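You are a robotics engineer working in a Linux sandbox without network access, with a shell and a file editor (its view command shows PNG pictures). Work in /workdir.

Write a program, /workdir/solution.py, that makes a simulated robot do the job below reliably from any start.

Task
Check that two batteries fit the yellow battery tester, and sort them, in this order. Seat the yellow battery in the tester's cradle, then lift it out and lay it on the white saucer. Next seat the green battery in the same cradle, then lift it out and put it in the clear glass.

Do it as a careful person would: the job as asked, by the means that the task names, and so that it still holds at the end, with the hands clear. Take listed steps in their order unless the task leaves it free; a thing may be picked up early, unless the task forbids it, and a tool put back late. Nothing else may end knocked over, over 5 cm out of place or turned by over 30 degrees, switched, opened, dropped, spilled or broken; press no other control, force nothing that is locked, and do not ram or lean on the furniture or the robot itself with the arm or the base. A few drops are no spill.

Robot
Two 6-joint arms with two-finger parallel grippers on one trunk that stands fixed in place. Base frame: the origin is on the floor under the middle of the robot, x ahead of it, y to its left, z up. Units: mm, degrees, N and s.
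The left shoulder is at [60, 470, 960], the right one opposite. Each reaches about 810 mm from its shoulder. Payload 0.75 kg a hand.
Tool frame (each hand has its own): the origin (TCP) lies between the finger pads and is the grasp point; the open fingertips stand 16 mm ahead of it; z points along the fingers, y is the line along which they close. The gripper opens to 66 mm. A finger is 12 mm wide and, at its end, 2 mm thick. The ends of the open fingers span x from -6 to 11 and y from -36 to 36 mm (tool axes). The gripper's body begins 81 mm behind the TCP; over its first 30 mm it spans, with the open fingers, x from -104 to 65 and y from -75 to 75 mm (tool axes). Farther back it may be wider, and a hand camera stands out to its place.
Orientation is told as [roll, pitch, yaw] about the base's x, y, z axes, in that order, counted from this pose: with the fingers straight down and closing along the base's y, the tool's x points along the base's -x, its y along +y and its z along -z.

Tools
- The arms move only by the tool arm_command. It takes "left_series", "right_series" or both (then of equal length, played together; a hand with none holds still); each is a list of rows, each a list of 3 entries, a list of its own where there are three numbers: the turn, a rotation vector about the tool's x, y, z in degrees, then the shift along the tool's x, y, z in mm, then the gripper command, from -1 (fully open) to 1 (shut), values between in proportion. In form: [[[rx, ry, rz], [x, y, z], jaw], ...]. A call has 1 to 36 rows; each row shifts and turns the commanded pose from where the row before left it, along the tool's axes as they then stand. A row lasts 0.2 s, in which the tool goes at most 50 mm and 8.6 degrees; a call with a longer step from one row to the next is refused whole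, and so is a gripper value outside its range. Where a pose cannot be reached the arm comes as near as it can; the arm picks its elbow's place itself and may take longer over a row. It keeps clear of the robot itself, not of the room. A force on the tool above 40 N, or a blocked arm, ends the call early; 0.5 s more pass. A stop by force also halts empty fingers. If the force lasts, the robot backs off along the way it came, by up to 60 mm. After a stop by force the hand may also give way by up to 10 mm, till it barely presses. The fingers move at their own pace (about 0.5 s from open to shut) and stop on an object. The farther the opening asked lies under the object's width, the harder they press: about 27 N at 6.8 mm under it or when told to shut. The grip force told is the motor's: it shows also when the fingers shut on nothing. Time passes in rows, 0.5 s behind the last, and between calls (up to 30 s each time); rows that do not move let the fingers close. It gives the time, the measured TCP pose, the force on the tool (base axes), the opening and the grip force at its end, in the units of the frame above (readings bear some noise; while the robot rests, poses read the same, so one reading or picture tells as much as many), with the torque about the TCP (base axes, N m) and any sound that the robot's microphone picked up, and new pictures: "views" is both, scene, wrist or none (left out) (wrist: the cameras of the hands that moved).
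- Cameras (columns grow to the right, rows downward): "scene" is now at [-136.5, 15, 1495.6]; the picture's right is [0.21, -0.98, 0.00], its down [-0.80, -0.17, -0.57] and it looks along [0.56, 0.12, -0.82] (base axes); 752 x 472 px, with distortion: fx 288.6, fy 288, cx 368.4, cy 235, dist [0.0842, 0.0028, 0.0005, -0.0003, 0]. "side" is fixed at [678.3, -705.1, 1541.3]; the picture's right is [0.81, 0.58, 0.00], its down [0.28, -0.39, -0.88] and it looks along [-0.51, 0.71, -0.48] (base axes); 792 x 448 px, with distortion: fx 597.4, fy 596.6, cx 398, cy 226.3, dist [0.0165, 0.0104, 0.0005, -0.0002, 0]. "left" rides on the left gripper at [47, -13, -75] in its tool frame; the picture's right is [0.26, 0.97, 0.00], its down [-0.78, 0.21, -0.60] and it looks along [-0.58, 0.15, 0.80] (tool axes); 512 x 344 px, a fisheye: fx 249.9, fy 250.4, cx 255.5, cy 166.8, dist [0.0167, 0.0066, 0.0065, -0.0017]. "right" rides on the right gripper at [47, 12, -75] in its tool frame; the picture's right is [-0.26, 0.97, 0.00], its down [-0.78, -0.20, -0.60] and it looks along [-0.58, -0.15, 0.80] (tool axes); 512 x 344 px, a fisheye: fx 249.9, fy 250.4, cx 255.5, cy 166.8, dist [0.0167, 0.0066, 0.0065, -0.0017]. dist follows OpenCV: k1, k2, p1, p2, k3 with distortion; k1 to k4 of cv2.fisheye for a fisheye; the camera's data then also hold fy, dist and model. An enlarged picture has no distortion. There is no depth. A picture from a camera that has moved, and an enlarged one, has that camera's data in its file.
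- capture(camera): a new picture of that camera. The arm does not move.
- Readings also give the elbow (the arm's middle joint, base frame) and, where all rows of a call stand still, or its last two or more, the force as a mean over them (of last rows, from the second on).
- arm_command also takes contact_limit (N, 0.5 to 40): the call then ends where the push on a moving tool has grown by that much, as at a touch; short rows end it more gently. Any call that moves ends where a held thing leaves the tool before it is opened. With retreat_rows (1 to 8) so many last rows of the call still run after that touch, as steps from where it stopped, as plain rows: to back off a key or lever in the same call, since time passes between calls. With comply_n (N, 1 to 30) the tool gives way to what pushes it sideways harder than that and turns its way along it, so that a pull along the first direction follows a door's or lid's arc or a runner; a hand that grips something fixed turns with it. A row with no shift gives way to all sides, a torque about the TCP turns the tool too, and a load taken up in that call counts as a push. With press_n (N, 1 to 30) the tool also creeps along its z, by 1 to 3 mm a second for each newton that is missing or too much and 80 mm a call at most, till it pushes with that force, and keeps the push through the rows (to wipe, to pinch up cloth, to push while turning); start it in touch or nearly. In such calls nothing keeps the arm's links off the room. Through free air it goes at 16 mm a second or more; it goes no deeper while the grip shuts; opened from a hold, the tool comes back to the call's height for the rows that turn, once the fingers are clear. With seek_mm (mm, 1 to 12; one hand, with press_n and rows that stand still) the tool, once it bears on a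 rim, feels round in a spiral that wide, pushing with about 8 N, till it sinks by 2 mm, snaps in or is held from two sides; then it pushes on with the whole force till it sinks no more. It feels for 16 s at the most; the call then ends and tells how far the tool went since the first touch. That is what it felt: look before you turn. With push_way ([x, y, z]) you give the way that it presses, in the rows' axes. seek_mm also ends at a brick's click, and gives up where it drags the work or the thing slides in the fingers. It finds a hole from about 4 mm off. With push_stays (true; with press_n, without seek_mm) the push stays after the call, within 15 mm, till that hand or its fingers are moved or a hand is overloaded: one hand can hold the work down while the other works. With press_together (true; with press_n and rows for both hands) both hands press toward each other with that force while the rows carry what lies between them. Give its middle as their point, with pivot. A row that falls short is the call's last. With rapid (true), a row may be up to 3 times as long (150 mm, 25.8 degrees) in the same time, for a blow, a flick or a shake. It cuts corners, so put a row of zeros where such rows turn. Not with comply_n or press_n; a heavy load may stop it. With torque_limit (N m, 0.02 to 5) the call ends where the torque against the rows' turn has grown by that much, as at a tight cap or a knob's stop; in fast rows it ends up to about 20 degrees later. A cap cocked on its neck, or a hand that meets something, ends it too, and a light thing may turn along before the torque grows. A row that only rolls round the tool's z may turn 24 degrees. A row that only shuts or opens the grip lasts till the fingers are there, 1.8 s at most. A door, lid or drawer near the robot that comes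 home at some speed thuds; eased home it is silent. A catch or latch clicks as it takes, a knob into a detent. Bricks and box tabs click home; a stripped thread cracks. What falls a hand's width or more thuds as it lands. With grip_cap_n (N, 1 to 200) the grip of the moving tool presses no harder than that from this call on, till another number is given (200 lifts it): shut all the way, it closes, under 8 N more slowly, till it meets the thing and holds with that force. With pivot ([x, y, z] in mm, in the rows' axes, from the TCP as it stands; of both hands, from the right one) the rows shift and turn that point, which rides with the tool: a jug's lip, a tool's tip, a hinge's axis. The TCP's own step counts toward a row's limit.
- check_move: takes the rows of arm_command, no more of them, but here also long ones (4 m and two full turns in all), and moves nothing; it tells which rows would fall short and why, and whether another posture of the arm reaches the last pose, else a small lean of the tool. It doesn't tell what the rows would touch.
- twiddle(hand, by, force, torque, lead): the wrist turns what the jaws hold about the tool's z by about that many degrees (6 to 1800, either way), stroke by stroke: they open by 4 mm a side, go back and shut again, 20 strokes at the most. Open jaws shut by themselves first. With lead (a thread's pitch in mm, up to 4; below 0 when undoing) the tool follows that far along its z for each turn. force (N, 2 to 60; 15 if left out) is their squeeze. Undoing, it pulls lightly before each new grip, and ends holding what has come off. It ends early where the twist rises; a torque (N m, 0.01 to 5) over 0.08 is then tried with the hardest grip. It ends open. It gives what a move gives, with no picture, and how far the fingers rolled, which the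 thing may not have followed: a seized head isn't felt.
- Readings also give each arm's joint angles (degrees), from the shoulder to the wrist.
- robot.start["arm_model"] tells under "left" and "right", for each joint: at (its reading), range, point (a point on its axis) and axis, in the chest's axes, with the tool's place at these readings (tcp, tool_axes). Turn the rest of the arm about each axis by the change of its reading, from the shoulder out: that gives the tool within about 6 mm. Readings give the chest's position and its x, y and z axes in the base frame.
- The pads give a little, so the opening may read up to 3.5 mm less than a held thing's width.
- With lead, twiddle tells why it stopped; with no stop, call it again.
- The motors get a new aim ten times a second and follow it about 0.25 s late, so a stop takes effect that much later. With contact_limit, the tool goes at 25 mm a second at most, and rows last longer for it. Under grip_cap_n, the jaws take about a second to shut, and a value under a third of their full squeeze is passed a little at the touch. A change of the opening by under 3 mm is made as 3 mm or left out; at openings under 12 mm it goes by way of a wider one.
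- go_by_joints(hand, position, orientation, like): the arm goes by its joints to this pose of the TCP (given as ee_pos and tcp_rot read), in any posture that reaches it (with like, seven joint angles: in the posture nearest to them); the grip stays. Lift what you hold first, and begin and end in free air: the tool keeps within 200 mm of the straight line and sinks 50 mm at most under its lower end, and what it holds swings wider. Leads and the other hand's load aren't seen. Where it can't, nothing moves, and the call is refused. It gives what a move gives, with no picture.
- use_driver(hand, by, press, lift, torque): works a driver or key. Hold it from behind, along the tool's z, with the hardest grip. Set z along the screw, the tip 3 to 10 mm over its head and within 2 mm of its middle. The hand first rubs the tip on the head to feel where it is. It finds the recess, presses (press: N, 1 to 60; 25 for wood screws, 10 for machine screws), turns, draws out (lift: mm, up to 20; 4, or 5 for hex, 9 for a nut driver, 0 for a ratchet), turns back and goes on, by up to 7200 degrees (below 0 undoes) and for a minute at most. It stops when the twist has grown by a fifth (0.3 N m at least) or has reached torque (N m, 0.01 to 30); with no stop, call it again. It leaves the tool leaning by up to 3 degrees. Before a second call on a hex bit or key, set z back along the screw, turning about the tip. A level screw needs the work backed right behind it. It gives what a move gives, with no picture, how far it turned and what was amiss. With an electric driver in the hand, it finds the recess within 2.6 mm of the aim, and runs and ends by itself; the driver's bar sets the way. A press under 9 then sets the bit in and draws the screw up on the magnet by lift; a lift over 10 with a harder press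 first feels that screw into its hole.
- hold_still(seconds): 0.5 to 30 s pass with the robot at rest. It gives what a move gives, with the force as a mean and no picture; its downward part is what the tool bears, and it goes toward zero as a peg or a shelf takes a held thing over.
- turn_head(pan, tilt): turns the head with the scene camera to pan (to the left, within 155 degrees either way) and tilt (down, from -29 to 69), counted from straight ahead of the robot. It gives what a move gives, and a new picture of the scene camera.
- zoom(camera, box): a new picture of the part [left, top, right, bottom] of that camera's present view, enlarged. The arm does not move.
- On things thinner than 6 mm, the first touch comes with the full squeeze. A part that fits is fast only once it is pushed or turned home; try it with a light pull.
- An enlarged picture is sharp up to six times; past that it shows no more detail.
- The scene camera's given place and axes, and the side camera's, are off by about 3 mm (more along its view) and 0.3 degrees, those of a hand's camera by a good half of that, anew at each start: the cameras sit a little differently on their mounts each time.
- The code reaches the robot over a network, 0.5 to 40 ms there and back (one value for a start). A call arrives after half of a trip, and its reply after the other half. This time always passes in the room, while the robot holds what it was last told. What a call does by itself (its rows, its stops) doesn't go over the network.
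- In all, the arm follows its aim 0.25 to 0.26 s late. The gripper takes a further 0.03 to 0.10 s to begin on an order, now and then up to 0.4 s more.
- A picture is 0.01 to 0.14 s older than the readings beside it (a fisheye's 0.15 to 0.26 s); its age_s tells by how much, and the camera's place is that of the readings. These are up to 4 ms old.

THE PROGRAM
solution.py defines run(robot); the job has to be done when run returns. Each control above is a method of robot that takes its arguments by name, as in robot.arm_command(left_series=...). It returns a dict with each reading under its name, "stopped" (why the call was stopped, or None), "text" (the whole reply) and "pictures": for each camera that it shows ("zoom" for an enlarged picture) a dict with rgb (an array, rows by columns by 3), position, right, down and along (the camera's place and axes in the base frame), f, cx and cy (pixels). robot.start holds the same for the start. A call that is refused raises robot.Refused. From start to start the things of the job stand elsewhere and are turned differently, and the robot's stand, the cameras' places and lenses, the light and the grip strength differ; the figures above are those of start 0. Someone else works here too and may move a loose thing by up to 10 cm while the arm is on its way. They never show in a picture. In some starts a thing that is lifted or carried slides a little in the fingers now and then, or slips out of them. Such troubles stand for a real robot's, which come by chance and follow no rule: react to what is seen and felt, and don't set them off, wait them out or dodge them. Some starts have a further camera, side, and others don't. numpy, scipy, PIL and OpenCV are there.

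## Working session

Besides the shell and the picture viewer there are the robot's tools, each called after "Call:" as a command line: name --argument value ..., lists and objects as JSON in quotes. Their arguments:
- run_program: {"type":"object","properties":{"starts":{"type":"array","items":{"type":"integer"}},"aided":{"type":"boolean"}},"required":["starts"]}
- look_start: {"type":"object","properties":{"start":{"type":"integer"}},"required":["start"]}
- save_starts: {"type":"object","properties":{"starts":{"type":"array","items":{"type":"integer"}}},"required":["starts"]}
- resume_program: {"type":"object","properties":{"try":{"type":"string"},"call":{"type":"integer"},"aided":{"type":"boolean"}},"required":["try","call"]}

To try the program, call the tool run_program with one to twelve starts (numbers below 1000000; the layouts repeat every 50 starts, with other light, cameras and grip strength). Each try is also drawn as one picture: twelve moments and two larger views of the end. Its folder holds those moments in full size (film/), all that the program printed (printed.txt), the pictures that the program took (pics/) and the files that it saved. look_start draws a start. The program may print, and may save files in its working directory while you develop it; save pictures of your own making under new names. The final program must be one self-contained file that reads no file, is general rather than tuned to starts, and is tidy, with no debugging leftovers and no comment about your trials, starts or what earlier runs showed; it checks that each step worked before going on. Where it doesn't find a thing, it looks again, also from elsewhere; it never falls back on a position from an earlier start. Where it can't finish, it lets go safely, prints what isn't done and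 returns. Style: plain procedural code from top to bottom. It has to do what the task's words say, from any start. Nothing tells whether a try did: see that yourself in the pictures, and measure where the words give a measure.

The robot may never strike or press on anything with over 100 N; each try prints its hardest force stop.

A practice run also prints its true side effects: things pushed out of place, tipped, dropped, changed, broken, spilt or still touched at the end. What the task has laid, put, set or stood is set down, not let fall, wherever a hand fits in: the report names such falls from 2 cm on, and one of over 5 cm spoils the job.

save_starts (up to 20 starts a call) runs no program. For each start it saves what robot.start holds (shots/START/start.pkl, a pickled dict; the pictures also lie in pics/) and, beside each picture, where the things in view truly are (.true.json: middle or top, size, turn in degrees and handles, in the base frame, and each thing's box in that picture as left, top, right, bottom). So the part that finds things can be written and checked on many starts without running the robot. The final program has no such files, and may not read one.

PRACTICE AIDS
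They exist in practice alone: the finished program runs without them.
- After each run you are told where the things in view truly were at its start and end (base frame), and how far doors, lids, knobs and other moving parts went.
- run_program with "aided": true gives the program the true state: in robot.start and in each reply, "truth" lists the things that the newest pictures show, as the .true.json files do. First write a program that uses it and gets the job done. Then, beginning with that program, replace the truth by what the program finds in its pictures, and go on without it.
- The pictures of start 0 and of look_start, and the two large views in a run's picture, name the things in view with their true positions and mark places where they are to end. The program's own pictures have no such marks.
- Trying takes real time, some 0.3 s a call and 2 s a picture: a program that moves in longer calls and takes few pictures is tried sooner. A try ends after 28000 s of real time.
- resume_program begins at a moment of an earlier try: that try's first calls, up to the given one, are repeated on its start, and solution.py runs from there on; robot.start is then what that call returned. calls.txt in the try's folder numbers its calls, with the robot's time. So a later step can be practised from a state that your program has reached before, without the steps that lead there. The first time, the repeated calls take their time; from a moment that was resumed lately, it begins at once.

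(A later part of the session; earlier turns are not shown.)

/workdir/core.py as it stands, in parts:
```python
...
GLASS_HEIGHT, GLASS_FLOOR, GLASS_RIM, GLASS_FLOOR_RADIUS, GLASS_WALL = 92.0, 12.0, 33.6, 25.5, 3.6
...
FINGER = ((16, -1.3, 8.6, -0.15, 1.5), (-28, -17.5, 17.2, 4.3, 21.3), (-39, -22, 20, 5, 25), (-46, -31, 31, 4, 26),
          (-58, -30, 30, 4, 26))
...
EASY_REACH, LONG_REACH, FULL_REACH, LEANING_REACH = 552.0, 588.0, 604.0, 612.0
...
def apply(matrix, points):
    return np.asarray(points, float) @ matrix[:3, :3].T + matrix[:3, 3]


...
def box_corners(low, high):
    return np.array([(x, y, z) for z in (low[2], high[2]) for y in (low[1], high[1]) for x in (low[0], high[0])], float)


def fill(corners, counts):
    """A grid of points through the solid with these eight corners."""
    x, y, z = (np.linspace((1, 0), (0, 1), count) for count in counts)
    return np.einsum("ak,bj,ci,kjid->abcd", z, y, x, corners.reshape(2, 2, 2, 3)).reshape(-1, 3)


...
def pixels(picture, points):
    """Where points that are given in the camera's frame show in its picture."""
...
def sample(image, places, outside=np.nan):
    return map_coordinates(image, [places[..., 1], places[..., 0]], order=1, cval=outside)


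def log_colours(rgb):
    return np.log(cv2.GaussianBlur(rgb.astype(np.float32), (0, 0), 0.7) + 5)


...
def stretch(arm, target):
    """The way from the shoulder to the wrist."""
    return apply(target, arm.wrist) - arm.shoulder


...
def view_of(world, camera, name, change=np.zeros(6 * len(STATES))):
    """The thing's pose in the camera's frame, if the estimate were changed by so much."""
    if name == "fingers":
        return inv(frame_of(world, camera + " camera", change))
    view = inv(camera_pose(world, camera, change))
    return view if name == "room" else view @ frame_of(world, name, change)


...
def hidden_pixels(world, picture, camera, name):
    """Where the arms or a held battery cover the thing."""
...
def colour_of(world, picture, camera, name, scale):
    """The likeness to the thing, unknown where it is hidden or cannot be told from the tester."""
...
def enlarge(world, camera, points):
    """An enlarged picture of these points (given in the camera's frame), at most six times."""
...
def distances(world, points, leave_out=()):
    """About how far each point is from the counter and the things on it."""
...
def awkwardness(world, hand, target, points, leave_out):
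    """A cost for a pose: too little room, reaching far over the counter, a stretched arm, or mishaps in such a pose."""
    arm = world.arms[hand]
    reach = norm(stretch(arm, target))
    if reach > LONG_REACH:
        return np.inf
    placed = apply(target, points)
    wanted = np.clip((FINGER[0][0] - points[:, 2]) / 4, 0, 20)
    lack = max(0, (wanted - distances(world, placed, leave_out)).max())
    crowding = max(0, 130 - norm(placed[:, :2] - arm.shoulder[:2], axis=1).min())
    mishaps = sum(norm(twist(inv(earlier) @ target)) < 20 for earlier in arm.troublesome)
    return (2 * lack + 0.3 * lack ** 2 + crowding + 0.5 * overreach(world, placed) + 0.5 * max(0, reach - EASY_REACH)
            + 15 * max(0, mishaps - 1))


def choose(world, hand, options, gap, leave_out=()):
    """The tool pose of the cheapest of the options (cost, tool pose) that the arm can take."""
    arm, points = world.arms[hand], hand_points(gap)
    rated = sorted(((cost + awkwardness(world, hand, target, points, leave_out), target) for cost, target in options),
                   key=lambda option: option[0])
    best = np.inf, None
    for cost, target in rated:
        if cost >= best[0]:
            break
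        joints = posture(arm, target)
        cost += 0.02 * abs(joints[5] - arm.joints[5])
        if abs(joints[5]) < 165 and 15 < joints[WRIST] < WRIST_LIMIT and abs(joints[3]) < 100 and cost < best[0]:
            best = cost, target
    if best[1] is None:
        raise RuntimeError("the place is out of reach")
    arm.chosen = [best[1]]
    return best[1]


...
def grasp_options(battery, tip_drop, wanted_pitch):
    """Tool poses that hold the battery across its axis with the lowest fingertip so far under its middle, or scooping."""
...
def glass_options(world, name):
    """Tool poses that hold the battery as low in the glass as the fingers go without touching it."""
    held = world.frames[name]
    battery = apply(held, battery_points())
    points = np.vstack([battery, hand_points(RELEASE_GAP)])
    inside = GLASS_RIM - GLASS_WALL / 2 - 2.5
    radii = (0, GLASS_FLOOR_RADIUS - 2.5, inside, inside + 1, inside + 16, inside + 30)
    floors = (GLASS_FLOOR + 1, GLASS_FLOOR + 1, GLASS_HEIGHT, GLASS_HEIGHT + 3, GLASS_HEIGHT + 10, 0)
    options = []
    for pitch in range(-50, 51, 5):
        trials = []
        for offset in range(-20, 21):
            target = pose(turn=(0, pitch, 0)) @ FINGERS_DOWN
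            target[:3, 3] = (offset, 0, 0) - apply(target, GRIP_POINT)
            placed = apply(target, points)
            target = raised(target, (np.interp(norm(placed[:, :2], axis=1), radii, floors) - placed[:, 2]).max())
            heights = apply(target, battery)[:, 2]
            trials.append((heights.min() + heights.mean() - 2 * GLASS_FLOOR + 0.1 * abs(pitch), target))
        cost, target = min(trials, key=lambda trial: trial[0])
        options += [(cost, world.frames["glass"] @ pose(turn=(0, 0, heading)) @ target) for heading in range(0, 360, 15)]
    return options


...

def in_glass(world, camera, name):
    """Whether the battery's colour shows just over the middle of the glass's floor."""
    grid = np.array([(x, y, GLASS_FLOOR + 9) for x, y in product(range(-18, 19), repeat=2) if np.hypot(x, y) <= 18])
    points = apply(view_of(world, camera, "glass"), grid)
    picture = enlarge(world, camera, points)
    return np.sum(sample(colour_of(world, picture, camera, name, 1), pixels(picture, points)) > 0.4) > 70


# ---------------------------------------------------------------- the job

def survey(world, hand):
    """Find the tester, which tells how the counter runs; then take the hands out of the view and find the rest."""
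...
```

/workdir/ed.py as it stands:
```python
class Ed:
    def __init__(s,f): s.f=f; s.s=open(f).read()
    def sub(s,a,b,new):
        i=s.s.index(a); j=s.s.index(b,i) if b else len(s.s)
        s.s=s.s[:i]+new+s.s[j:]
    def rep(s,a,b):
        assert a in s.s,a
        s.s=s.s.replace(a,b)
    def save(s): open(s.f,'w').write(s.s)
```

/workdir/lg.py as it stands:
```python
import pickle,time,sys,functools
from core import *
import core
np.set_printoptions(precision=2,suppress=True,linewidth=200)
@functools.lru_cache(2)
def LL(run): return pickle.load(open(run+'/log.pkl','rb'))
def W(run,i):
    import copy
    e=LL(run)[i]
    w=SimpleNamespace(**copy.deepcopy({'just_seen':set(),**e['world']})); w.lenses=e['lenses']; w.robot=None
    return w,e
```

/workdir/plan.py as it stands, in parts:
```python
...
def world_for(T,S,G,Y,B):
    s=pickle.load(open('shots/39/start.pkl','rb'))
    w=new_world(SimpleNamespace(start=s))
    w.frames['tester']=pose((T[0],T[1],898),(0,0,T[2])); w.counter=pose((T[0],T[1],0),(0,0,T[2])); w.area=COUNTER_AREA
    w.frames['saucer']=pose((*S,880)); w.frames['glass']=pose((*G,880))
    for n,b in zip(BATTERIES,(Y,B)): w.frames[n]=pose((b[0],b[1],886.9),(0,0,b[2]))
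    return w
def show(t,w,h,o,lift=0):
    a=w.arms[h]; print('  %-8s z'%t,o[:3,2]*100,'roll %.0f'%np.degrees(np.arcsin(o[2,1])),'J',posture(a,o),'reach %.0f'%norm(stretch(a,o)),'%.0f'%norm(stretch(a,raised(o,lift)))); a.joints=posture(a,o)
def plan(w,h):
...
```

View /workdir/v/a.png

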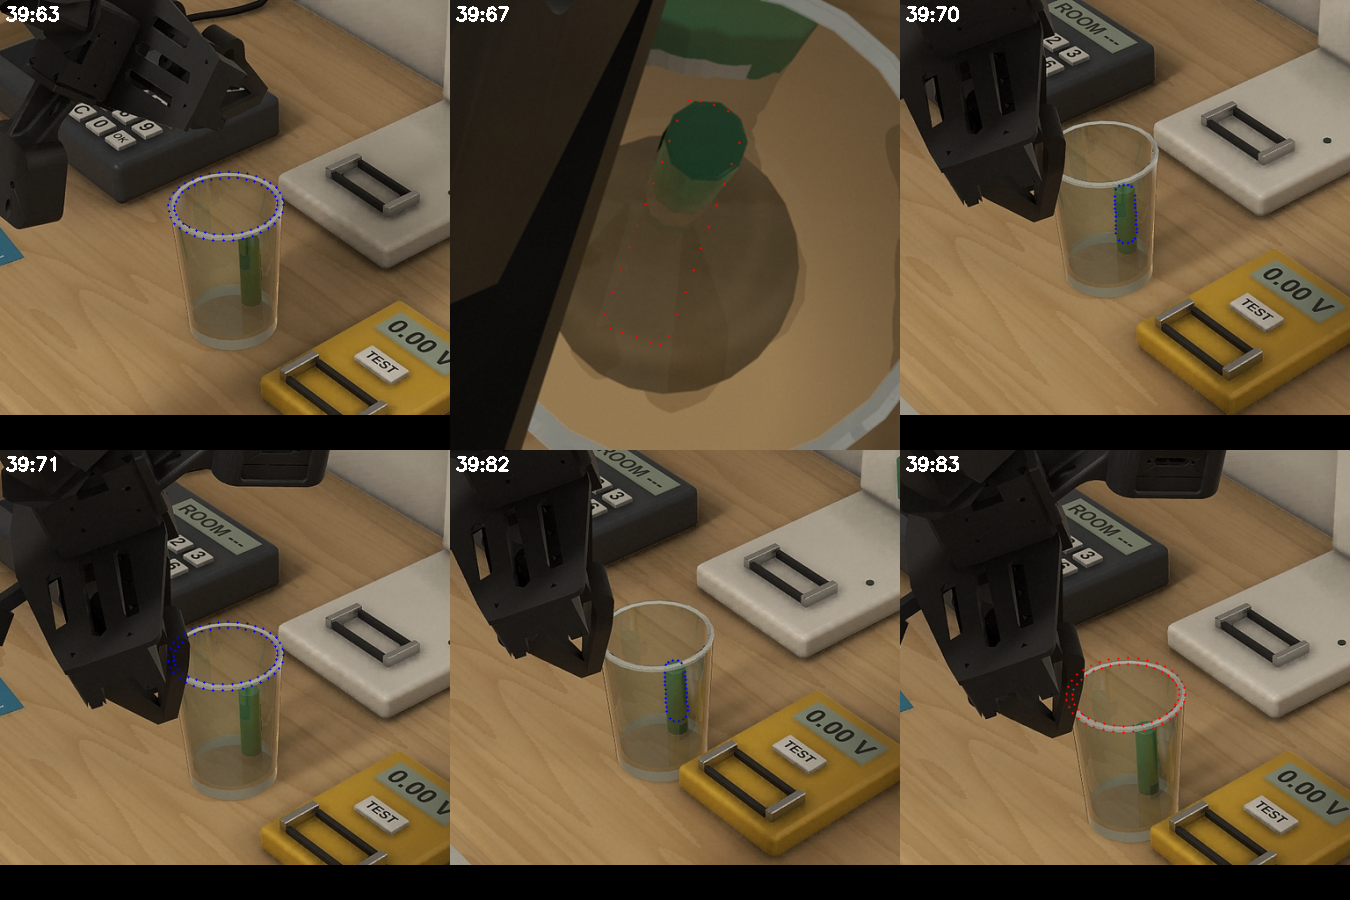

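```bash
cd /workdir && cat > t3.py <<'E'
from lg import *
import glob,re
grid=fill(box_corners((-20,-20,GLASS_FLOOR+2),(20,20,GLASS_FLOOR+48)),(21,21,24)); grid=grid[norm(grid[:,:2],axis=1)<=20]
low=grid[:,2]<GLASS_FLOOR+11
for run in sorted(glob.glob(sys.argv[1])):
    try: t=open(run+'/log.txt').read()
    except FileNotFoundError: continue
    k=t.rfind(">> let_go ['left', 'green battery', 18.5")
    if k<0: continue
    out=[]
    for part in (t[:k],t[k:]):
        o=[]
        for i in re.findall(r'M(\d+) scene glass ok',part):
            w,e=W(run,int(i)); p=e['picture']
            c=sample(colour_of(w,p,'scene','green battery',1),pixels(p,apply(e['view'],grid)))
            o.append([int((c[low]>th).sum()) for th in (.1,.2,.3,.4)]+[int((c>th).sum()) for th in (.2,.3)])
        out.append(o)
    print(run[5:],'empty',np.max(out[0],0),'full',out[1][0] if out[1] else None)
E
python t3.py 'runs/02[56]*' > o1.txt & python t3.py 'runs/01[6-9]*' > o2.txt; wait; cat o1.txt o2.txt
```

```text
025_start139 empty [ 623  495  471  448 2699 2455] full [904, 496, 438, 375, 1615, 1368]
025_start39 empty [ 553  338  100   86 2548 1842] full [987, 643, 463, 403, 1960, 1367]
025_start89 empty [ 332  183  153  145 2364 2197] full [733, 522, 472, 406, 1626, 1475]
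026_start139 empty [471  48   0   0 131   0] full [709, 637, 542, 324, 2189, 1888]
026_start239 empty [ 561  444    0    0 1191    0] full [1213, 1025, 681, 584, 2043, 1110]
026_start39 empty [517 298   0   0 792   0] full [668, 430, 60, 0, 2398, 1123]
016_start1020 empty [341  42   0   0 162   0] full [1156, 926, 837, 752, 2138, 1859]
016_start1230 empty [421 239   0   0 977   0] full [1190, 977, 703, 636, 2502, 1439]
016_start212 empty [1559 1544  399  296 6718 1669] full [1559, 1409, 1167, 1061, 6631, 3218]
016_start313 empty [ 437  317   46   11 1627  205] full [1256, 1164, 878, 814, 3170, 1822]
016_start414 empty [ 433  298    0    0 1136    0] full [1005, 944, 847, 789, 2760, 2208]
016_start515 empty [341  39   0   0 202   0] full [907, 721, 675, 623, 2459, 2132]
016_start616 empty [20  0  0  0  0  0] full [573, 518, 474, 394, 1980, 1791]
016_start717 empty [ 415  311    0    0 1494    0] full [1138, 965, 644, 576, 2980, 1597]
016_start818 empty [ 479  357   27    1 1443   84] full [849, 645, 507, 474, 2501, 1845]
016_start919 empty [ 500  368    0    0 1329    0] full [1109, 952, 764, 705, 2583, 1692]
017_start1122 empty [262  13   0   0  77   0] full [1126, 840, 771, 645, 1971, 1766]
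017_start1300 empty [238   0   0   0 120   0] full [975, 605, 529, 382, 1644, 1393]
017_start1403 empty [ 371  265    1    0 1439    6] full [946, 814, 629, 591, 3298, 2211]
017_start1610 empty [250 163   0   0 714   0] full [1041, 948, 777, 668, 2824, 2137]
017_start1723 empty [405 183   0   0 696   0] full [1071, 917, 761, 712, 2583, 1867]
017_start1824 empty [334   0   0   0   0   0] full [1033, 902, 820, 741, 2133, 1957]
017_start1925 empty [209   0   0   0   0   0] full [1139, 873, 814, 676, 1751, 1630]
017_start2026 empty [332  27   0   0 179   0] full [909, 703, 666, 621, 2369, 2172]
017_start2128 empty [356 169   0   0 846   0] full [904, 829, 761, 699, 2906, 2448]
017_start2229 empty [319 127  85   6 492 331] full [1195, 1020, 926, 744, 2364, 2103]
017_start313 empty [ 441  314   46    9 1640  196] full [1226, 1157, 896, 835, 3377, 2018]
018_start1505 empty [ 406  267    0    0 1166    0] full [992, 797, 612, 546, 2452, 1623]
018_start1610 empty [249 158   0   0 726   0] full [966, 713, 487, 404, 2152, 1251]
018_start2331 empty [354 114   0   0 554   0] full [1125, 937, 778, 713, 2439, 1753]
018_start2432 empty [345  75   0   0 293   0] full [968, 782, 693, 649, 2283, 1951]
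019_start2534 empty [399 132   0   0 588   0] full [918, 634, 518, 460, 1950, 1467]
019_start2635 empty [6 0 0 0 0 0] full [608, 550, 497, 404, 1958, 1766]
019_start2736 empty [ 355  226    0    0 1067    0] full [1170, 1058, 845, 783, 2912, 1926]
019_start2837 empty [422 220   0   0 870   0] full [1161, 812, 522, 452, 2075, 1119]
```

```bash
cd /workdir && cat > t3.py <<'E'
from lg import *
import glob,re
grid=fill(box_corners((-20,-20,GLASS_FLOOR+2),(20,20,GLASS_FLOOR+48)),(21,21,24)); grid=grid[norm(grid[:,:2],axis=1)<=20]
low=grid[:,2]<GLASS_FLOOR+11
for run in sorted(glob.glob(sys.argv[1])):
    try: t=open(run+'/log.txt').read()
    except FileNotFoundError: continue
    k=t.rfind(">> let_go ['left', 'green battery', 18.5")
    if k<0: continue
    out=[]
    for part in (t[:t.find('>> put_in_glass')],t[k:]):
        o=[]
        for i in re.findall(r'M(\d+) scene glass ok',part):
            w,e=W(run,int(i)); p=e['picture']; r,g,b=cv2.split(log_colours(p['rgb'])); h=hidden_pixels(w,p,'scene','green battery')
            q=[]
            for a,c in ((-.1,.2),(-.06,.2),(-.06,.3),(-.03,.2)):
                im=np.minimum(g-r-a,g-b-c); im[h]=np.nan
                q.append(int((sample(im,pixels(p,apply(e['view'],grid)))[low]>0).sum()))
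            o.append(q)
        out.append(o)
    print(run[5:],'empty',np.max(out[0],0),'full',out[1][0] if out[1] else None)
E
python t3.py 'runs/02[56]*' > o1.txt & python t3.py 'runs/01[6-9]*' > o2.txt; wait; cat o1.txt o2.txt
```

```text
025_start139 empty [270 120   0   1] full [712, 557, 438, 470]
025_start39 empty [388 283   0 123] full [840, 709, 490, 553]
025_start89 empty [391  83   0  20] full [818, 566, 535, 522]
026_start139 empty [273 131   0   3] full [720, 669, 659, 637]
026_start239 empty [425 346   0 262] full [939, 873, 719, 837]
026_start39 empty [415 308   0 145] full [541, 457, 312, 297]
016_start1020 empty [243 131   0  17] full [1068, 1000, 796, 901]
016_start1230 empty [437 356   3 237] full [1187, 1090, 640, 970]
016_start212 empty [941 941   5 922] full [1083, 1080, 299, 931]
016_start313 empty [230 117  16  61] full [994, 945, 717, 892]
016_start414 empty [99 48  0 12] full [941, 909, 720, 884]
016_start515 empty [77 13  0  0] full [795, 736, 716, 715]
016_start616 empty [57  0  0  0] full [595, 540, 530, 518]
016_start717 empty [241 172   8 122] full [784, 735, 577, 689]
016_start818 empty [336  55   0  21] full [735, 532, 451, 522]
016_start919 empty [331 260   0 175] full [996, 921, 689, 884]
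017_start1122 empty [259 123   0  12] full [1088, 945, 749, 836]
017_start1300 empty [158  26   0   0] full [720, 609, 483, 571]
017_start1403 empty [348 292   1 217] full [926, 848, 653, 780]
017_start1610 empty [160  88   0  54] full [974, 894, 832, 863]
017_start1723 empty [182 100   0  18] full [917, 861, 798, 816]
017_start1824 empty [9 0 0 0] full [934, 911, 727, 887]
017_start1925 empty [224   3   0   0] full [1099, 917, 789, 873]
017_start2026 empty [40  2  0  0] full [758, 718, 699, 701]
017_start2128 empty [80 18  0  0] full [864, 823, 619, 799]
017_start2229 empty [305 149   8  95] full [1123, 1033, 854, 954]
017_start313 empty [225 119  11  62] full [1015, 969, 774, 939]
018_start1505 empty [372 315   0 206] full [832, 754, 556, 711]
018_start1610 empty [159  85   0  52] full [685, 618, 525, 571]
018_start2331 empty [74 15  0  1] full [914, 853, 789, 822]
018_start2432 empty [177  90   0   2] full [863, 797, 744, 739]
019_start2534 empty [258 156   0  22] full [695, 648, 509, 594]
019_start2635 empty [49  0  0  0] full [635, 576, 573, 550]
019_start2736 empty [87 42  0  5] full [986, 938, 783, 897]
019_start2837 empty [230 140   0  35] full [668, 622, 431, 560]
```

```bash
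cd /workdir && python - <<'E'
from ed import Ed
e=Ed('core.py')
e.sub('def in_glass(','# ---------------------------------------------------------------- the job','''def in_glass(world, camera, name):
    """Whether green, or the olive that the wall makes of it, shows just over the middle of the glass's floor."""
    grid = np.array([(x, y, GLASS_FLOOR + 8) for x, y in product(range(-20, 21), repeat=2) if np.hypot(x, y) <= 20])
    points = apply(view_of(world, camera, "glass"), grid)
    picture = enlarge(world, camera, points)
    red, green, blue = cv2.split(log_colours(picture["rgb"]))
    greenish = (green - red > -0.06) & (green - blue > 0.3) & ~hidden_pixels(world, picture, camera, name)
    return sample(greenish.astype(float), pixels(picture, points), 0).sum() > 80


''')
e.rep("for pitch in range(-50, 51, 5):\n        trials","for pitch in range(-80, 81, 5):\n        trials")
e.rep('''    reach = norm(stretch(arm, target))
    if reach > LONG_REACH:
        return np.inf
    placed = apply(target, points)
    wanted = np.clip((FINGER[0][0] - points[:, 2]) / 4, 0, 20)
    lack = max(0, (wanted - distances(world, placed, leave_out)).max())
''','''    reach = norm(stretch(arm, target))
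    if reach > LONG_REACH:
        return np.inf
    placed = apply(target, points)
    room = distances(world, placed, leave_out)
    if room.min() < -10:
        return np.inf
    lack = max(0, (np.clip((FINGER[0][0] - points[:, 2]) / 4, 0, 20) - room).max())
''')
e.rep('raise RuntimeError("the place is out of reach")','raise RuntimeError("the hand cannot get to the place")')
e.save()
E
cat > t4.py <<'E'
from plan import *
for G in ((658,140),(700,150),(748,152),(750,100)):
    print(G)
    try: plan(world_for((567,69,-45),(461,-141),G,(370,-39,21),(657,260,41)),'left')
    except RuntimeError as x: print(x)
w=world_for((567,69,-45),(461,-141),(657,142),(370,-39,21),(711,138,9))
try: show('x',w,'left',choose(w,'left',grasp_options(w.frames['green battery'],4.9,35),27,['green battery']))
except RuntimeError as x: print(x)
E
python t4.py | grep -v "pick\|seat\|saucer"
```

```text
(658, 140)
   t 0.5
  glass    z [ 50.  -50.  -70.7] roll 0 J [ 25.1  45.8  46.9  19.7  45.8 151.6] reach 577 599
   held [-9.5  0.  23.4] [-81.9  -0.   57.4] low 31 mid 57
   t 0.3
(700, 150)
   t 0.5
  glass    z [ 57.9 -57.9 -57.4] roll 0 J [ 21.5  49.9  43.   31.5  38.8 140.4] reach 583 599
   held [-9.5  0.  23.4] [-81.9  -0.   57.4] low 40 mid 65
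   t 0.3
(748, 152)
   t 0.5
  glass    z [ 78.5 -45.3 -42.3] roll 0 J [ 23.2  53.7  40.1  16.6  22.2 161.6] reach 587 598
   held [-9.5  0.  23.4] [-81.9  -0.   57.4] low 49 mid 75
   t 0.3
(750, 100)
   t 0.5
  glass    z [ 68.3 -68.3 -25.9] roll 0 J [ 21.7  53.6  45.9  74.2  23.4 100.8] reach 578 586
   held [-9.5  0.  23.4] [-81.9  -0.   57.4] low 56 mid 82
   t 0.3
the hand cannot get to the place
```

```bash
cd /workdir && cat core.py dev.py > solution.py; cp core.py core_027.py
```

```text
(no output)
```

Call:
run_program --starts '[39,189,289,93,59,83,77,50]'

```text
start 39: the program ran to its end; ended at 183 s after 142 calls; force stops 0; side effects: none; picture: runs/027_start39/film.png
truly, at the start (base frame, mm): rechargeable battery middle [370.0, -39.0, 887.0], turned 21.0 degrees; battery tester cradle top [567.0, 69.0, 898.0], turned -45.0 degrees; saucer middle [461.0, -141.0, 889.0], turned -146.0 degrees; rechargeable battery middle [657.0, 260.0, 887.0], turned 41.0 degrees; water glass middle [658.0, 140.0, 926.0], turned -157.0 degrees; ink pad middle [543.0, -260.0, 885.0], turned -135.0 degrees; battery test button middle [595.0, 41.0, 900.0], slid to -0.0 (shut 0.0, open 2.0); battery tester middle [594.0, 42.0, 893.0], turned -135.0 degrees
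truly, at the end (base frame, mm): rechargeable battery middle [459.0, -142.0, 892.0], turned 30.0 degrees; battery tester cradle top [568.0, 68.0, 898.0], turned -45.0 degrees; saucer middle [461.0, -141.0, 889.0], turned -146.0 degrees; rechargeable battery middle [658.0, 139.0, 900.0], turned -45.0 degrees; water glass middle [658.0, 140.0, 926.0], turned -157.0 degrees; ink pad middle [543.0, -260.0, 885.0], turned -135.0 degrees
truly, parts that move: battery test button slides from 0 (shut) to 2 (open) mm: -0 at the start, -0 to -0 on the way, -0 at the end; stationery drawer slides from 0 (shut) to 296 (open) mm: 0 at the start, 0 to 0 on the way, 0 at the end; encoder enter key slides from 0 (shut) to 2 (open) mm: -0 at the start, -0 to -0 on the way, -0 at the end; encoder nine key slides from 0 (shut) to 2 (open) mm: -0 at the start, -0 to -0 on the way, -0 at the end; encoder six key slides from 0 (shut) to 2 (open) mm: -0 at the start, -0 to -0 on the way, -0 at the end; encoder zero key slides from 0 (shut) to 2 (open) mm: -0 at the start, -0 to -0 on the way, -0 at the end; encoder three key slides from 0 (shut) to 2 (open) mm: -0 at the start, -0 to -0 on the way, -0 at the end; battery charger switch turns from -8 (shut) to 8 (open) degrees: -8 at the start, -8 to -8 on the way, -8 at the end
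Done

start 189: the program ran to its end; ended at 205 s after 161 calls; force stops 0; side effects: none; picture: runs/027_start189/film.png
truly, at the start (base frame, mm): rechargeable battery middle [370.0, -39.0, 887.0], turned 21.0 degrees; battery tester cradle top [567.0, 69.0, 898.0], turned -45.0 degrees; saucer middle [461.0, -141.0, 889.0], turned -146.0 degrees; rechargeable battery middle [657.0, 260.0, 887.0], turned 41.0 degrees; water glass middle [658.0, 140.0, 926.0], turned -157.0 degrees; ink pad middle [543.0, -260.0, 885.0], turned -135.0 degrees; battery test button middle [595.0, 41.0, 900.0], slid to -0.0 (shut 0.0, open 2.0); battery tester middle [594.0, 42.0, 893.0], turned -135.0 degrees
truly, at the end (base frame, mm): rechargeable battery middle [467.0, -150.0, 892.0], turned 38.0 degrees; battery tester cradle top [567.0, 69.0, 898.0], turned -44.0 degrees; saucer middle [461.0, -141.0, 889.0], turned -146.0 degrees; rechargeable battery middle [667.0, 127.0, 913.0], turned 84.0 degrees; water glass middle [657.0, 140.0, 926.0], turned -157.0 degrees; ink pad middle [543.0, -260.0, 885.0], turned -135.0 degrees
truly, parts that move: battery test button slides from 0 (shut) to 2 (open) mm: -0 at the start, -0 to -0 on the way, -0 at the end; stationery drawer slides from 0 (shut) to 296 (open) mm: 0 at the start, 0 to 0 on the way, 0 at the end; encoder enter key slides from 0 (shut) to 2 (open) mm: -0 at the start, -0 to -0 on the way, -0 at the end; encoder nine key slides from 0 (shut) to 2 (open) mm: -0 at the start, -0 to -0 on the way, -0 at the end; encoder six key slides from 0 (shut) to 2 (open) mm: -0 at the start, -0 to -0 on the way, -0 at the end; encoder zero key slides from 0 (shut) to 2 (open) mm: -0 at the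 start, -0 to -0 on the way, -0 at the end; encoder three key slides from 0 (shut) to 2 (open) mm: -0 at the start, -0 to -0 on the way, -0 at the end; battery charger switch turns from -8 (shut) to 8 (open) degrees: -8 at the start, -8 to -8 on the way, -8 at the end
Trying again: the yellow battery was not where it had been seen
Done

start 289: the program ran to its end; ended at 184 s after 145 calls; force stops 0; side effects: none; picture: runs/027_start289/film.png
truly, at the start (base frame, mm): rechargeable battery middle [370.0, -39.0, 887.0], turned 21.0 degrees; battery tester cradle top [567.0, 69.0, 898.0], turned -45.0 degrees; saucer middle [461.0, -141.0, 889.0], turned -146.0 degrees; rechargeable battery middle [657.0, 260.0, 887.0], turned 41.0 degrees; water glass middle [658.0, 140.0, 926.0], turned -157.0 degrees; battery test button middle [595.0, 41.0, 900.0], slid to -0.0 (shut 0.0, open 2.0); ink pad middle [543.0, -260.0, 885.0], turned -135.0 degrees; battery tester middle [594.0, 42.0, 893.0], turned -135.0 degrees
truly, at the end (base frame, mm): rechargeable battery middle [476.0, -165.0, 892.0], turned 37.0 degrees; battery tester cradle top [569.0, 67.0, 898.0], turned -45.0 degrees; saucer middle [461.0, -141.0, 889.0], turned -146.0 degrees; rechargeable battery middle [669.0, 128.0, 913.0], turned 138.0 degrees; water glass middle [658.0, 140.0, 926.0], turned -157.0 degrees; ink pad middle [543.0, -260.0, 885.0], turned -135.0 degrees; rubber stamp middle [642.0, -175.0, 914.0], turned -135.0 degrees
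truly, parts that move: battery test button slides from 0 (shut) to 2 (open) mm: -0 at the start, -0 to -0 on the way, -0 at the end; stationery drawer slides from 0 (shut) to 296 (open) mm: 0 at the start, 0 to 0 on the way, 0 at the end; encoder enter key slides from 0 (shut) to 2 (open) mm: -0 at the start, -0 to -0 on the way, -0 at the end; encoder nine key slides from 0 (shut) to 2 (open) mm: -0 at the start, -0 to -0 on the way, -0 at the end; encoder six key slides from 0 (shut) to 2 (open) mm: -0 at the start, -0 to -0 on the way, -0 at the end; encoder zero key slides from 0 (shut) to 2 (open) mm: -0 at the start, -0 to -0 on the way, -0 at the end; encoder three key slides from 0 (shut) to 2 (open) mm: -0 at the start, -0 to -0 on the way, -0 at the end; encoder eight key slides from 0 (shut) to 2 (open) mm: -0 at the start, -0 to -0 on the way, -0 at the end
Done

start 93: the program ran to its end; ended at 174 s after 148 calls; force stops 0; side effects: none; picture: runs/027_start93/film.png
truly, at the start (base frame, mm): rechargeable battery middle [440.0, 37.0, 887.0], turned 65.0 degrees; battery tester cradle top [502.0, 100.0, 898.0], turned 0.0 degrees; saucer middle [473.0, -179.0, 889.0], turned -176.0 degrees; rechargeable battery middle [396.0, 256.0, 887.0], turned 108.0 degrees; water glass middle [574.0, 306.0, 926.0], turned -114.0 degrees; returned key card middle [428.0, 410.0, 880.0], turned -98.0 degrees; battery test button middle [542.0, 100.0, 900.0], slid to -0.0 (shut 0.0, open 2.0); battery tester middle [540.0, 100.0, 893.0], turned -90.0 degrees; encoder enter key middle [554.0, 393.0, 917.0], slid to -0.0 (shut 0.0, open 2.0); encoder zero key middle [554.0, 418.0, 917.0], slid to -0.0 (shut 0.0, open 2.0); encoder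 nine key middle [577.0, 393.0, 917.0], slid to -0.0 (shut 0.0, open 2.0); encoder clear key middle [554.0, 443.0, 917.0], slid to -0.0 (shut 0.0, open 2.0); encoder eight key middle [577.0, 418.0, 917.0], slid to -0.0 (shut 0.0, open 2.0); blank key card middle [438.0, 520.0, 880.0], turned -85.0 degrees; encoder six key middle [600.0, 393.0, 917.0], slid to -0.0 (shut 0.0, open 2.0); encoder seven key middle [577.0, 443.0, 917.0], slid to -0.0 (shut 0.0, open 2.0)
truly, at the end (base frame, mm): rechargeable battery middle [462.0, -176.0, 892.0], turned 97.0 degrees; battery tester cradle top [506.0, 99.0, 898.0], turned 0.0 degrees; saucer middle [473.0, -179.0, 889.0], turned -176.0 degrees; rechargeable battery middle [573.0, 306.0, 897.0], turned 19.0 degrees; water glass middle [574.0, 306.0, 926.0], turned -114.0 degrees; returned key card middle [428.0, 410.0, 880.0], turned -98.0 degrees; blank key card middle [438.0, 520.0, 880.0], turned -85.0 degrees; encoder zero key middle [554.0, 418.0, 917.0], slid to -0.0 (shut 0.0, open 2.0); encoder clear key middle [554.0, 443.0, 917.0], slid to -0.0 (shut 0.0, open 2.0); encoder enter key middle [554.0, 393.0, 917.0], slid to -0.0 (shut 0.0, open 2.0); encoder eight key middle [577.0, 418.0, 917.0], slid to -0.0 (shut 0.0, open 2.0); encoder seven key middle [577.0, 443.0, 917.0], slid to -0.0 (shut 0.0, open 2.0); encoder nine key middle [577.0, 393.0, 917.0], slid to -0.0 (shut 0.0, open 2.0); encoder five key middle [600.0, 418.0, 917.0], slid to -0.0 (shut 0.0, open 2.0); encoder four key middle [600.0, 443.0, 917.0], slid to -0.0 (shut 0.0, open 2.0); encoder six key middle [600.0, 393.0, 917.0], slid to -0.0 (shut 0.0, open 2.0)
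truly, parts that move: battery test button slides from 0 (shut) to 2 (open) mm: -0 at the start, -0 to -0 on the way, -0 at the end; encoder enter key slides from 0 (shut) to 2 (open) mm: -0 at the start, -0 to -0 on the way, -0 at the end; encoder zero key slides from 0 (shut) to 2 (open) mm: -0 at the start, -0 to -0 on the way, -0 at the end; encoder nine key slides from 0 (shut) to 2 (open) mm: -0 at the start, -0 to -0 on the way, -0 at the end; encoder clear key slides from 0 (shut) to 2 (open) mm: -0 at the start, -0 to -0 on the way, -0 at the end; encoder eight key slides from 0 (shut) to 2 (open) mm: -0 at the start, -0 to -0 on the way, -0 at the end; encoder six key slides from 0 (shut) to 2 (open) mm: -0 at the start, -0 to -0 on the way, -0 at the end; encoder seven key slides from 0 (shut) to 2 (open) mm: -0 at the start, -0 to -0 on the way, -0 at the end
Trying again: the green battery was not where it had been seen
Done

start 59: the program ran to its end; ended at 153 s after 121 calls; force stops 0; side effects: none; picture: runs/027_start59/film.png
truly, at the start (base frame, mm): rechargeable battery middle [227.0, 25.0, 887.0], turned -94.0 degrees; battery tester cradle top [352.0, 100.0, 898.0], turned 0.0 degrees; saucer middle [435.0, -126.0, 889.0], turned 101.0 degrees; rechargeable battery middle [250.0, 169.0, 887.0], turned -48.0 degrees; water glass middle [439.0, 233.0, 926.0], turned -32.0 degrees; battery test button middle [392.0, 100.0, 900.0], slid to -0.0 (shut 0.0, open 2.0); battery tester middle [390.0, 100.0, 893.0], turned -90.0 degrees; encoder enter key middle [404.0, 393.0, 917.0], slid to -0.0 (shut 0.0, open 2.0); encoder nine key middle [427.0, 393.0, 917.0], slid to -0.0 (shut 0.0, open 2.0); encoder zero key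 middle [404.0, 418.0, 917.0], slid to -0.0 (shut 0.0, open 2.0); encoder six key middle [450.0, 393.0, 917.0], slid to -0.0 (shut 0.0, open 2.0); returned key card middle [278.0, 410.0, 880.0], turned -98.0 degrees; encoder eight key middle [427.0, 418.0, 917.0], slid to -0.0 (shut 0.0, open 2.0); encoder three key middle [473.0, 393.0, 917.0], slid to -0.0 (shut 0.0, open 2.0); encoder clear key middle [404.0, 443.0, 917.0], slid to -0.0 (shut 0.0, open 2.0); encoder five key middle [450.0, 418.0, 917.0], slid to -0.0 (shut 0.0, open 2.0)
truly, at the end (base frame, mm): rechargeable battery middle [430.0, -120.0, 892.0], turned -150.0 degrees; battery tester cradle top [353.0, 99.0, 898.0], turned 1.0 degrees; saucer middle [435.0, -125.0, 889.0], turned 100.0 degrees; rechargeable battery middle [440.0, 232.0, 898.0], turned -111.0 degrees; water glass middle [439.0, 233.0, 926.0], turned -32.0 degrees; encoder zero key middle [404.0, 418.0, 917.0], slid to -0.0 (shut 0.0, open 2.0); encoder clear key middle [404.0, 443.0, 917.0], slid to -0.0 (shut 0.0, open 2.0); encoder enter key middle [404.0, 393.0, 917.0], slid to -0.0 (shut 0.0, open 2.0); encoder eight key middle [427.0, 418.0, 917.0], slid to -0.0 (shut 0.0, open 2.0); encoder seven key middle [427.0, 443.0, 917.0], slid to -0.0 (shut 0.0, open 2.0); encoder nine key middle [427.0, 393.0, 917.0], slid to -0.0 (shut 0.0, open 2.0); encoder five key middle [450.0, 418.0, 917.0], slid to -0.0 (shut 0.0, open 2.0); encoder four key middle [450.0, 443.0, 917.0], slid to -0.0 (shut 0.0, open 2.0); encoder six key middle [450.0, 393.0, 917.0], slid to -0.0 (shut 0.0, open 2.0); encoder two key middle [473.0, 418.0, 917.0], slid to -0.0 (shut 0.0, open 2.0); encoder one key middle [473.0, 443.0, 917.0], slid to -0.0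 (shut 0.0, open 2.0)
truly, parts that move: battery test button slides from 0 (shut) to 2 (open) mm: -0 at the start, -0 to -0 on the way, -0 at the end; encoder enter key slides from 0 (shut) to 2 (open) mm: -0 at the start, -0 to -0 on the way, -0 at the end; encoder nine key slides from 0 (shut) to 2 (open) mm: -0 at the start, -0 to -0 on the way, -0 at the end; encoder zero key slides from 0 (shut) to 2 (open) mm: -0 at the start, -0 to -0 on the way, -0 at the end; encoder six key slides from 0 (shut) to 2 (open) mm: -0 at the start, -0 to -0 on the way, -0 at the end; encoder eight key slides from 0 (shut) to 2 (open) mm: -0 at the start, -0 to -0 on the way, -0 at the end; encoder three key slides from 0 (shut) to 2 (open) mm: -0 at the start, -0 to -0 on the way, -0 at the end; encoder clear key slides from 0 (shut) to 2 (open) mm: -0 at the start, -0 to -0 on the way, -0 at the end
Done

start 83: the program ran to its end; ended at 201 s after 151 calls; force stops 0; side effects: none; picture: runs/027_start83/film.png
truly, at the start (base frame, mm): rechargeable battery middle [416.0, -3.0, 887.0], turned -113.0 degrees; battery tester cradle top [352.0, 100.0, 898.0], turned 0.0 degrees; saucer middle [343.0, -174.0, 889.0], turned -112.0 degrees; rechargeable battery middle [239.0, 73.0, 887.0], turned 91.0 degrees; water glass middle [309.0, 218.0, 926.0], turned -178.0 degrees; battery test button middle [392.0, 100.0, 900.0], slid to -0.0 (shut 0.0, open 2.0); battery tester middle [390.0, 100.0, 893.0], turned -90.0 degrees; encoder enter key middle [404.0, 393.0, 917.0], slid to -0.0 (shut 0.0, open 2.0); encoder nine key middle [427.0, 393.0, 917.0], slid to -0.0 (shut 0.0, open 2.0); encoder zero key middle [404.0, 418.0, 917.0], slid to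 -0.0 (shut 0.0, open 2.0); encoder six key middle [450.0, 393.0, 917.0], slid to -0.0 (shut 0.0, open 2.0); returned key card middle [278.0, 410.0, 880.0], turned -98.0 degrees; encoder eight key middle [427.0, 418.0, 917.0], slid to -0.0 (shut 0.0, open 2.0); encoder three key middle [473.0, 393.0, 917.0], slid to -0.0 (shut 0.0, open 2.0); encoder clear key middle [404.0, 443.0, 917.0], slid to -0.0 (shut 0.0, open 2.0); encoder five key middle [450.0, 418.0, 917.0], slid to -0.0 (shut 0.0, open 2.0)
truly, at the end (base frame, mm): rechargeable battery middle [344.0, -177.0, 892.0], turned 20.0 degrees; battery tester cradle top [352.0, 101.0, 898.0], turned 0.0 degrees; saucer middle [343.0, -173.0, 889.0], turned -112.0 degrees; rechargeable battery middle [311.0, 218.0, 905.0], turned 108.0 degrees; water glass middle [309.0, 218.0, 926.0], turned -177.0 degrees; encoder zero key middle [404.0, 418.0, 917.0], slid to -0.0 (shut 0.0, open 2.0); encoder clear key middle [404.0, 443.0, 917.0], slid to -0.0 (shut 0.0, open 2.0); encoder enter key middle [404.0, 393.0, 917.0], slid to -0.0 (shut 0.0, open 2.0); encoder eight key middle [427.0, 418.0, 917.0], slid to -0.0 (shut 0.0, open 2.0); encoder seven key middle [427.0, 443.0, 917.0], slid to -0.0 (shut 0.0, open 2.0); encoder nine key middle [427.0, 393.0, 917.0], slid to -0.0 (shut 0.0, open 2.0); encoder five key middle [450.0, 418.0, 917.0], slid to -0.0 (shut 0.0, open 2.0); encoder four key middle [450.0, 443.0, 917.0], slid to -0.0 (shut 0.0, open 2.0); encoder six key middle [450.0, 393.0, 917.0], slid to -0.0 (shut 0.0, open 2.0); encoder two key middle [473.0, 418.0, 917.0], slid to -0.0 (shut 0.0, open 2.0); encoder one key middle [473.0, 443.0, 917.0], slid to -0.0 (shut 0.0, open 2.0)
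truly, parts that move: battery test button slides from 0 (shut) to 2 (open) mm: -0 at the start, -0 to -0 on the way, -0 at the end; encoder enter key slides from 0 (shut) to 2 (open) mm: -0 at the start, -0 to -0 on the way, -0 at the end; encoder nine key slides from 0 (shut) to 2 (open) mm: -0 at the start, -0 to -0 on the way, -0 at the end; encoder zero key slides from 0 (shut) to 2 (open) mm: -0 at the start, -0 to -0 on the way, -0 at the end; encoder six key slides from 0 (shut) to 2 (open) mm: -0 at the start, -0 to -0 on the way, -0 at the end; encoder eight key slides from 0 (shut) to 2 (open) mm: -0 at the start, -0 to -0 on the way, -0 at the end; encoder three key slides from 0 (shut) to 2 (open) mm: -0 at the start, -0 to -0 on the way, -0 at the end; encoder clear key slides from 0 (shut) to 2 (open) mm: -0 at the start, -0 to -0 on the way, -0 at the end
Trying again: the green battery slipped out of the fingers
Done

start 77: the program ran to its end; ended at 157 s after 126 calls; force stops 0; side effects: none; picture: runs/027_start77/film.png
truly, at the start (base frame, mm): rechargeable battery middle [281.0, 74.0, 887.0], turned 110.0 degrees; battery tester cradle top [402.0, 100.0, 898.0], turned 0.0 degrees; saucer middle [396.0, -195.0, 889.0], turned 89.0 degrees; rechargeable battery middle [293.0, 198.0, 887.0], turned -111.0 degrees; water glass middle [483.0, 256.0, 926.0], turned -80.0 degrees; battery test button middle [442.0, 100.0, 900.0], slid to -0.0 (shut 0.0, open 2.0); battery tester middle [440.0, 100.0, 893.0], turned -90.0 degrees; returned key card middle [328.0, 410.0, 880.0], turned -98.0 degrees; encoder enter key middle [454.0, 393.0, 917.0], slid to -0.0 (shut 0.0, open 2.0); encoder nine key middle [477.0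, 393.0, 917.0], slid to -0.0 (shut 0.0, open 2.0); encoder zero key middle [454.0, 418.0, 917.0], slid to -0.0 (shut 0.0, open 2.0); encoder six key middle [500.0, 393.0, 917.0], slid to -0.0 (shut 0.0, open 2.0); encoder eight key middle [477.0, 418.0, 917.0], slid to -0.0 (shut 0.0, open 2.0); encoder clear key middle [454.0, 443.0, 917.0], slid to -0.0 (shut 0.0, open 2.0); encoder five key middle [500.0, 418.0, 917.0], slid to -0.0 (shut 0.0, open 2.0); encoder three key middle [523.0, 393.0, 917.0], slid to -0.0 (shut 0.0, open 2.0)
truly, at the end (base frame, mm): rechargeable battery middle [387.0, -175.0, 892.0], turned 53.0 degrees; battery tester cradle top [403.0, 99.0, 898.0], turned 0.0 degrees; saucer middle [396.0, -195.0, 889.0], turned 89.0 degrees; rechargeable battery middle [485.0, 256.0, 899.0], turned -109.0 degrees; water glass middle [483.0, 256.0, 926.0], turned -80.0 degrees; encoder zero key middle [454.0, 418.0, 917.0], slid to -0.0 (shut 0.0, open 2.0); encoder clear key middle [454.0, 443.0, 917.0], slid to -0.0 (shut 0.0, open 2.0); encoder enter key middle [454.0, 393.0, 917.0], slid to -0.0 (shut 0.0, open 2.0); returned key card middle [328.0, 410.0, 880.0], turned -98.0 degrees; encoder eight key middle [477.0, 418.0, 917.0], slid to -0.0 (shut 0.0, open 2.0); encoder seven key middle [477.0, 443.0, 917.0], slid to -0.0 (shut 0.0, open 2.0); encoder nine key middle [477.0, 393.0, 917.0], slid to -0.0 (shut 0.0, open 2.0); encoder five key middle [500.0, 418.0, 917.0], slid to -0.0 (shut 0.0, open 2.0); encoder four key middle [500.0, 443.0, 917.0], slid to -0.0 (shut 0.0, open 2.0); encoder six key middle [500.0, 393.0, 917.0], slid to -0.0 (shut 0.0, open 2.0); blank key card middle [338.0, 520.0, 880.0], turned -85.0 degrees
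truly, parts that move: battery test button slides from 0 (shut) to 2 (open) mm: -0 at the start, -0 to -0 on the way, -0 at the end; encoder enter key slides from 0 (shut) to 2 (open) mm: -0 at the start, -0 to -0 on the way, -0 at the end; encoder nine key slides from 0 (shut) to 2 (open) mm: -0 at the start, -0 to -0 on the way, -0 at the end; encoder zero key slides from 0 (shut) to 2 (open) mm: -0 at the start, -0 to -0 on the way, -0 at the end; encoder six key slides from 0 (shut) to 2 (open) mm: -0 at the start, -0 to -0 on the way, -0 at the end; encoder eight key slides from 0 (shut) to 2 (open) mm: -0 at the start, -0 to -0 on the way, -0 at the end; encoder clear key slides from 0 (shut) to 2 (open) mm: -0 at the start, -0 to -0 on the way, -0 at the end; encoder five key slides from 0 (shut) to 2 (open) mm: -0 at the start, -0 to -0 on the way, -0 at the end
Done

start 50: the program ran to its end; ended at 168 s after 124 calls; force stops 0; side effects: none; picture: runs/027_start50/film.png
truly, at the start (base frame, mm): rechargeable battery middle [232.0, -56.0, 887.0], turned -42.0 degrees; battery tester cradle top [352.0, 150.0, 898.0], turned 0.0 degrees; saucer middle [412.0, -39.0, 889.0], turned 69.0 degrees; rechargeable battery middle [272.0, 142.0, 887.0], turned -64.0 degrees; water glass middle [331.0, 260.0, 926.0], turned -58.0 degrees; battery test button middle [392.0, 150.0, 900.0], slid to -0.0 (shut 0.0, open 2.0); battery tester middle [390.0, 150.0, 893.0], turned -90.0 degrees; encoder enter key middle [404.0, 443.0, 917.0], slid to -0.0 (shut 0.0, open 2.0); encoder nine key middle [427.0, 443.0, 917.0], slid to -0.0 (shut 0.0, open 2.0); encoder six key middle [450.0, 443.0, 917.0], slid to -0.0 (shut 0.0, open 2.0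); encoder zero key middle [404.0, 468.0, 917.0], slid to -0.0 (shut 0.0, open 2.0); returned key card middle [278.0, 460.0, 880.0], turned -98.0 degrees; encoder eight key middle [427.0, 468.0, 917.0], slid to -0.0 (shut 0.0, open 2.0); encoder three key middle [473.0, 443.0, 917.0], slid to -0.0 (shut 0.0, open 2.0); encoder five key middle [450.0, 468.0, 917.0], slid to -0.0 (shut 0.0, open 2.0); encoder clear key middle [404.0, 493.0, 917.0], slid to -0.0 (shut 0.0, open 2.0)
truly, at the end (base frame, mm): rechargeable battery middle [410.0, -37.0, 892.0], turned 39.0 degrees; battery tester cradle top [353.0, 151.0, 898.0], turned 0.0 degrees; saucer middle [412.0, -39.0, 889.0], turned 69.0 degrees; rechargeable battery middle [332.0, 261.0, 900.0], turned 126.0 degrees; water glass middle [331.0, 260.0, 926.0], turned -57.0 degrees; encoder enter key middle [404.0, 443.0, 917.0], slid to -0.0 (shut 0.0, open 2.0); encoder zero key middle [404.0, 468.0, 917.0], slid to -0.0 (shut 0.0, open 2.0); encoder nine key middle [427.0, 443.0, 917.0], slid to -0.0 (shut 0.0, open 2.0); encoder clear key middle [404.0, 493.0, 917.0], slid to -0.0 (shut 0.0, open 2.0); encoder eight key middle [427.0, 468.0, 917.0], slid to -0.0 (shut 0.0, open 2.0); encoder six key middle [450.0, 443.0, 917.0], slid to -0.0 (shut 0.0, open 2.0); encoder seven key middle [427.0, 493.0, 917.0], slid to -0.0 (shut 0.0, open 2.0); encoder five key middle [450.0, 468.0, 917.0], slid to -0.0 (shut 0.0, open 2.0); encoder four key middle [450.0, 493.0, 917.0], slid to -0.0 (shut 0.0, open 2.0); encoder three key middle [473.0, 443.0, 917.0], slid to -0.0 (shut 0.0, open 2.0); encoder two key middle [473.0, 468.0, 917.0], slid to -0.0 (shut 0.0, open 2.0)
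truly, parts that move: battery test button slides from 0 (shut) to 2 (open) mm: -0 at the start, -0 to -0 on the way, -0 at the end; encoder enter key slides from 0 (shut) to 2 (open) mm: -0 at the start, -0 to -0 on the way, -0 at the end; encoder nine key slides from 0 (shut) to 2 (open) mm: -0 at the start, -0 to -0 on the way, -0 at the end; encoder six key slides from 0 (shut) to 2 (open) mm: -0 at the start, -0 to -0 on the way, -0 at the end; encoder zero key slides from 0 (shut) to 2 (open) mm: -0 at the start, -0 to -0 on the way, -0 at the end; encoder eight key slides from 0 (shut) to 2 (open) mm: -0 at the start, -0 to -0 on the way, -0 at the end; encoder three key slides from 0 (shut) to 2 (open) mm: -0 at the start, -0 to -0 on the way, -0 at the end; encoder five key slides from 0 (shut) to 2 (open) mm: -0 at the start, -0 to -0 on the way, -0 at the end
Done
```

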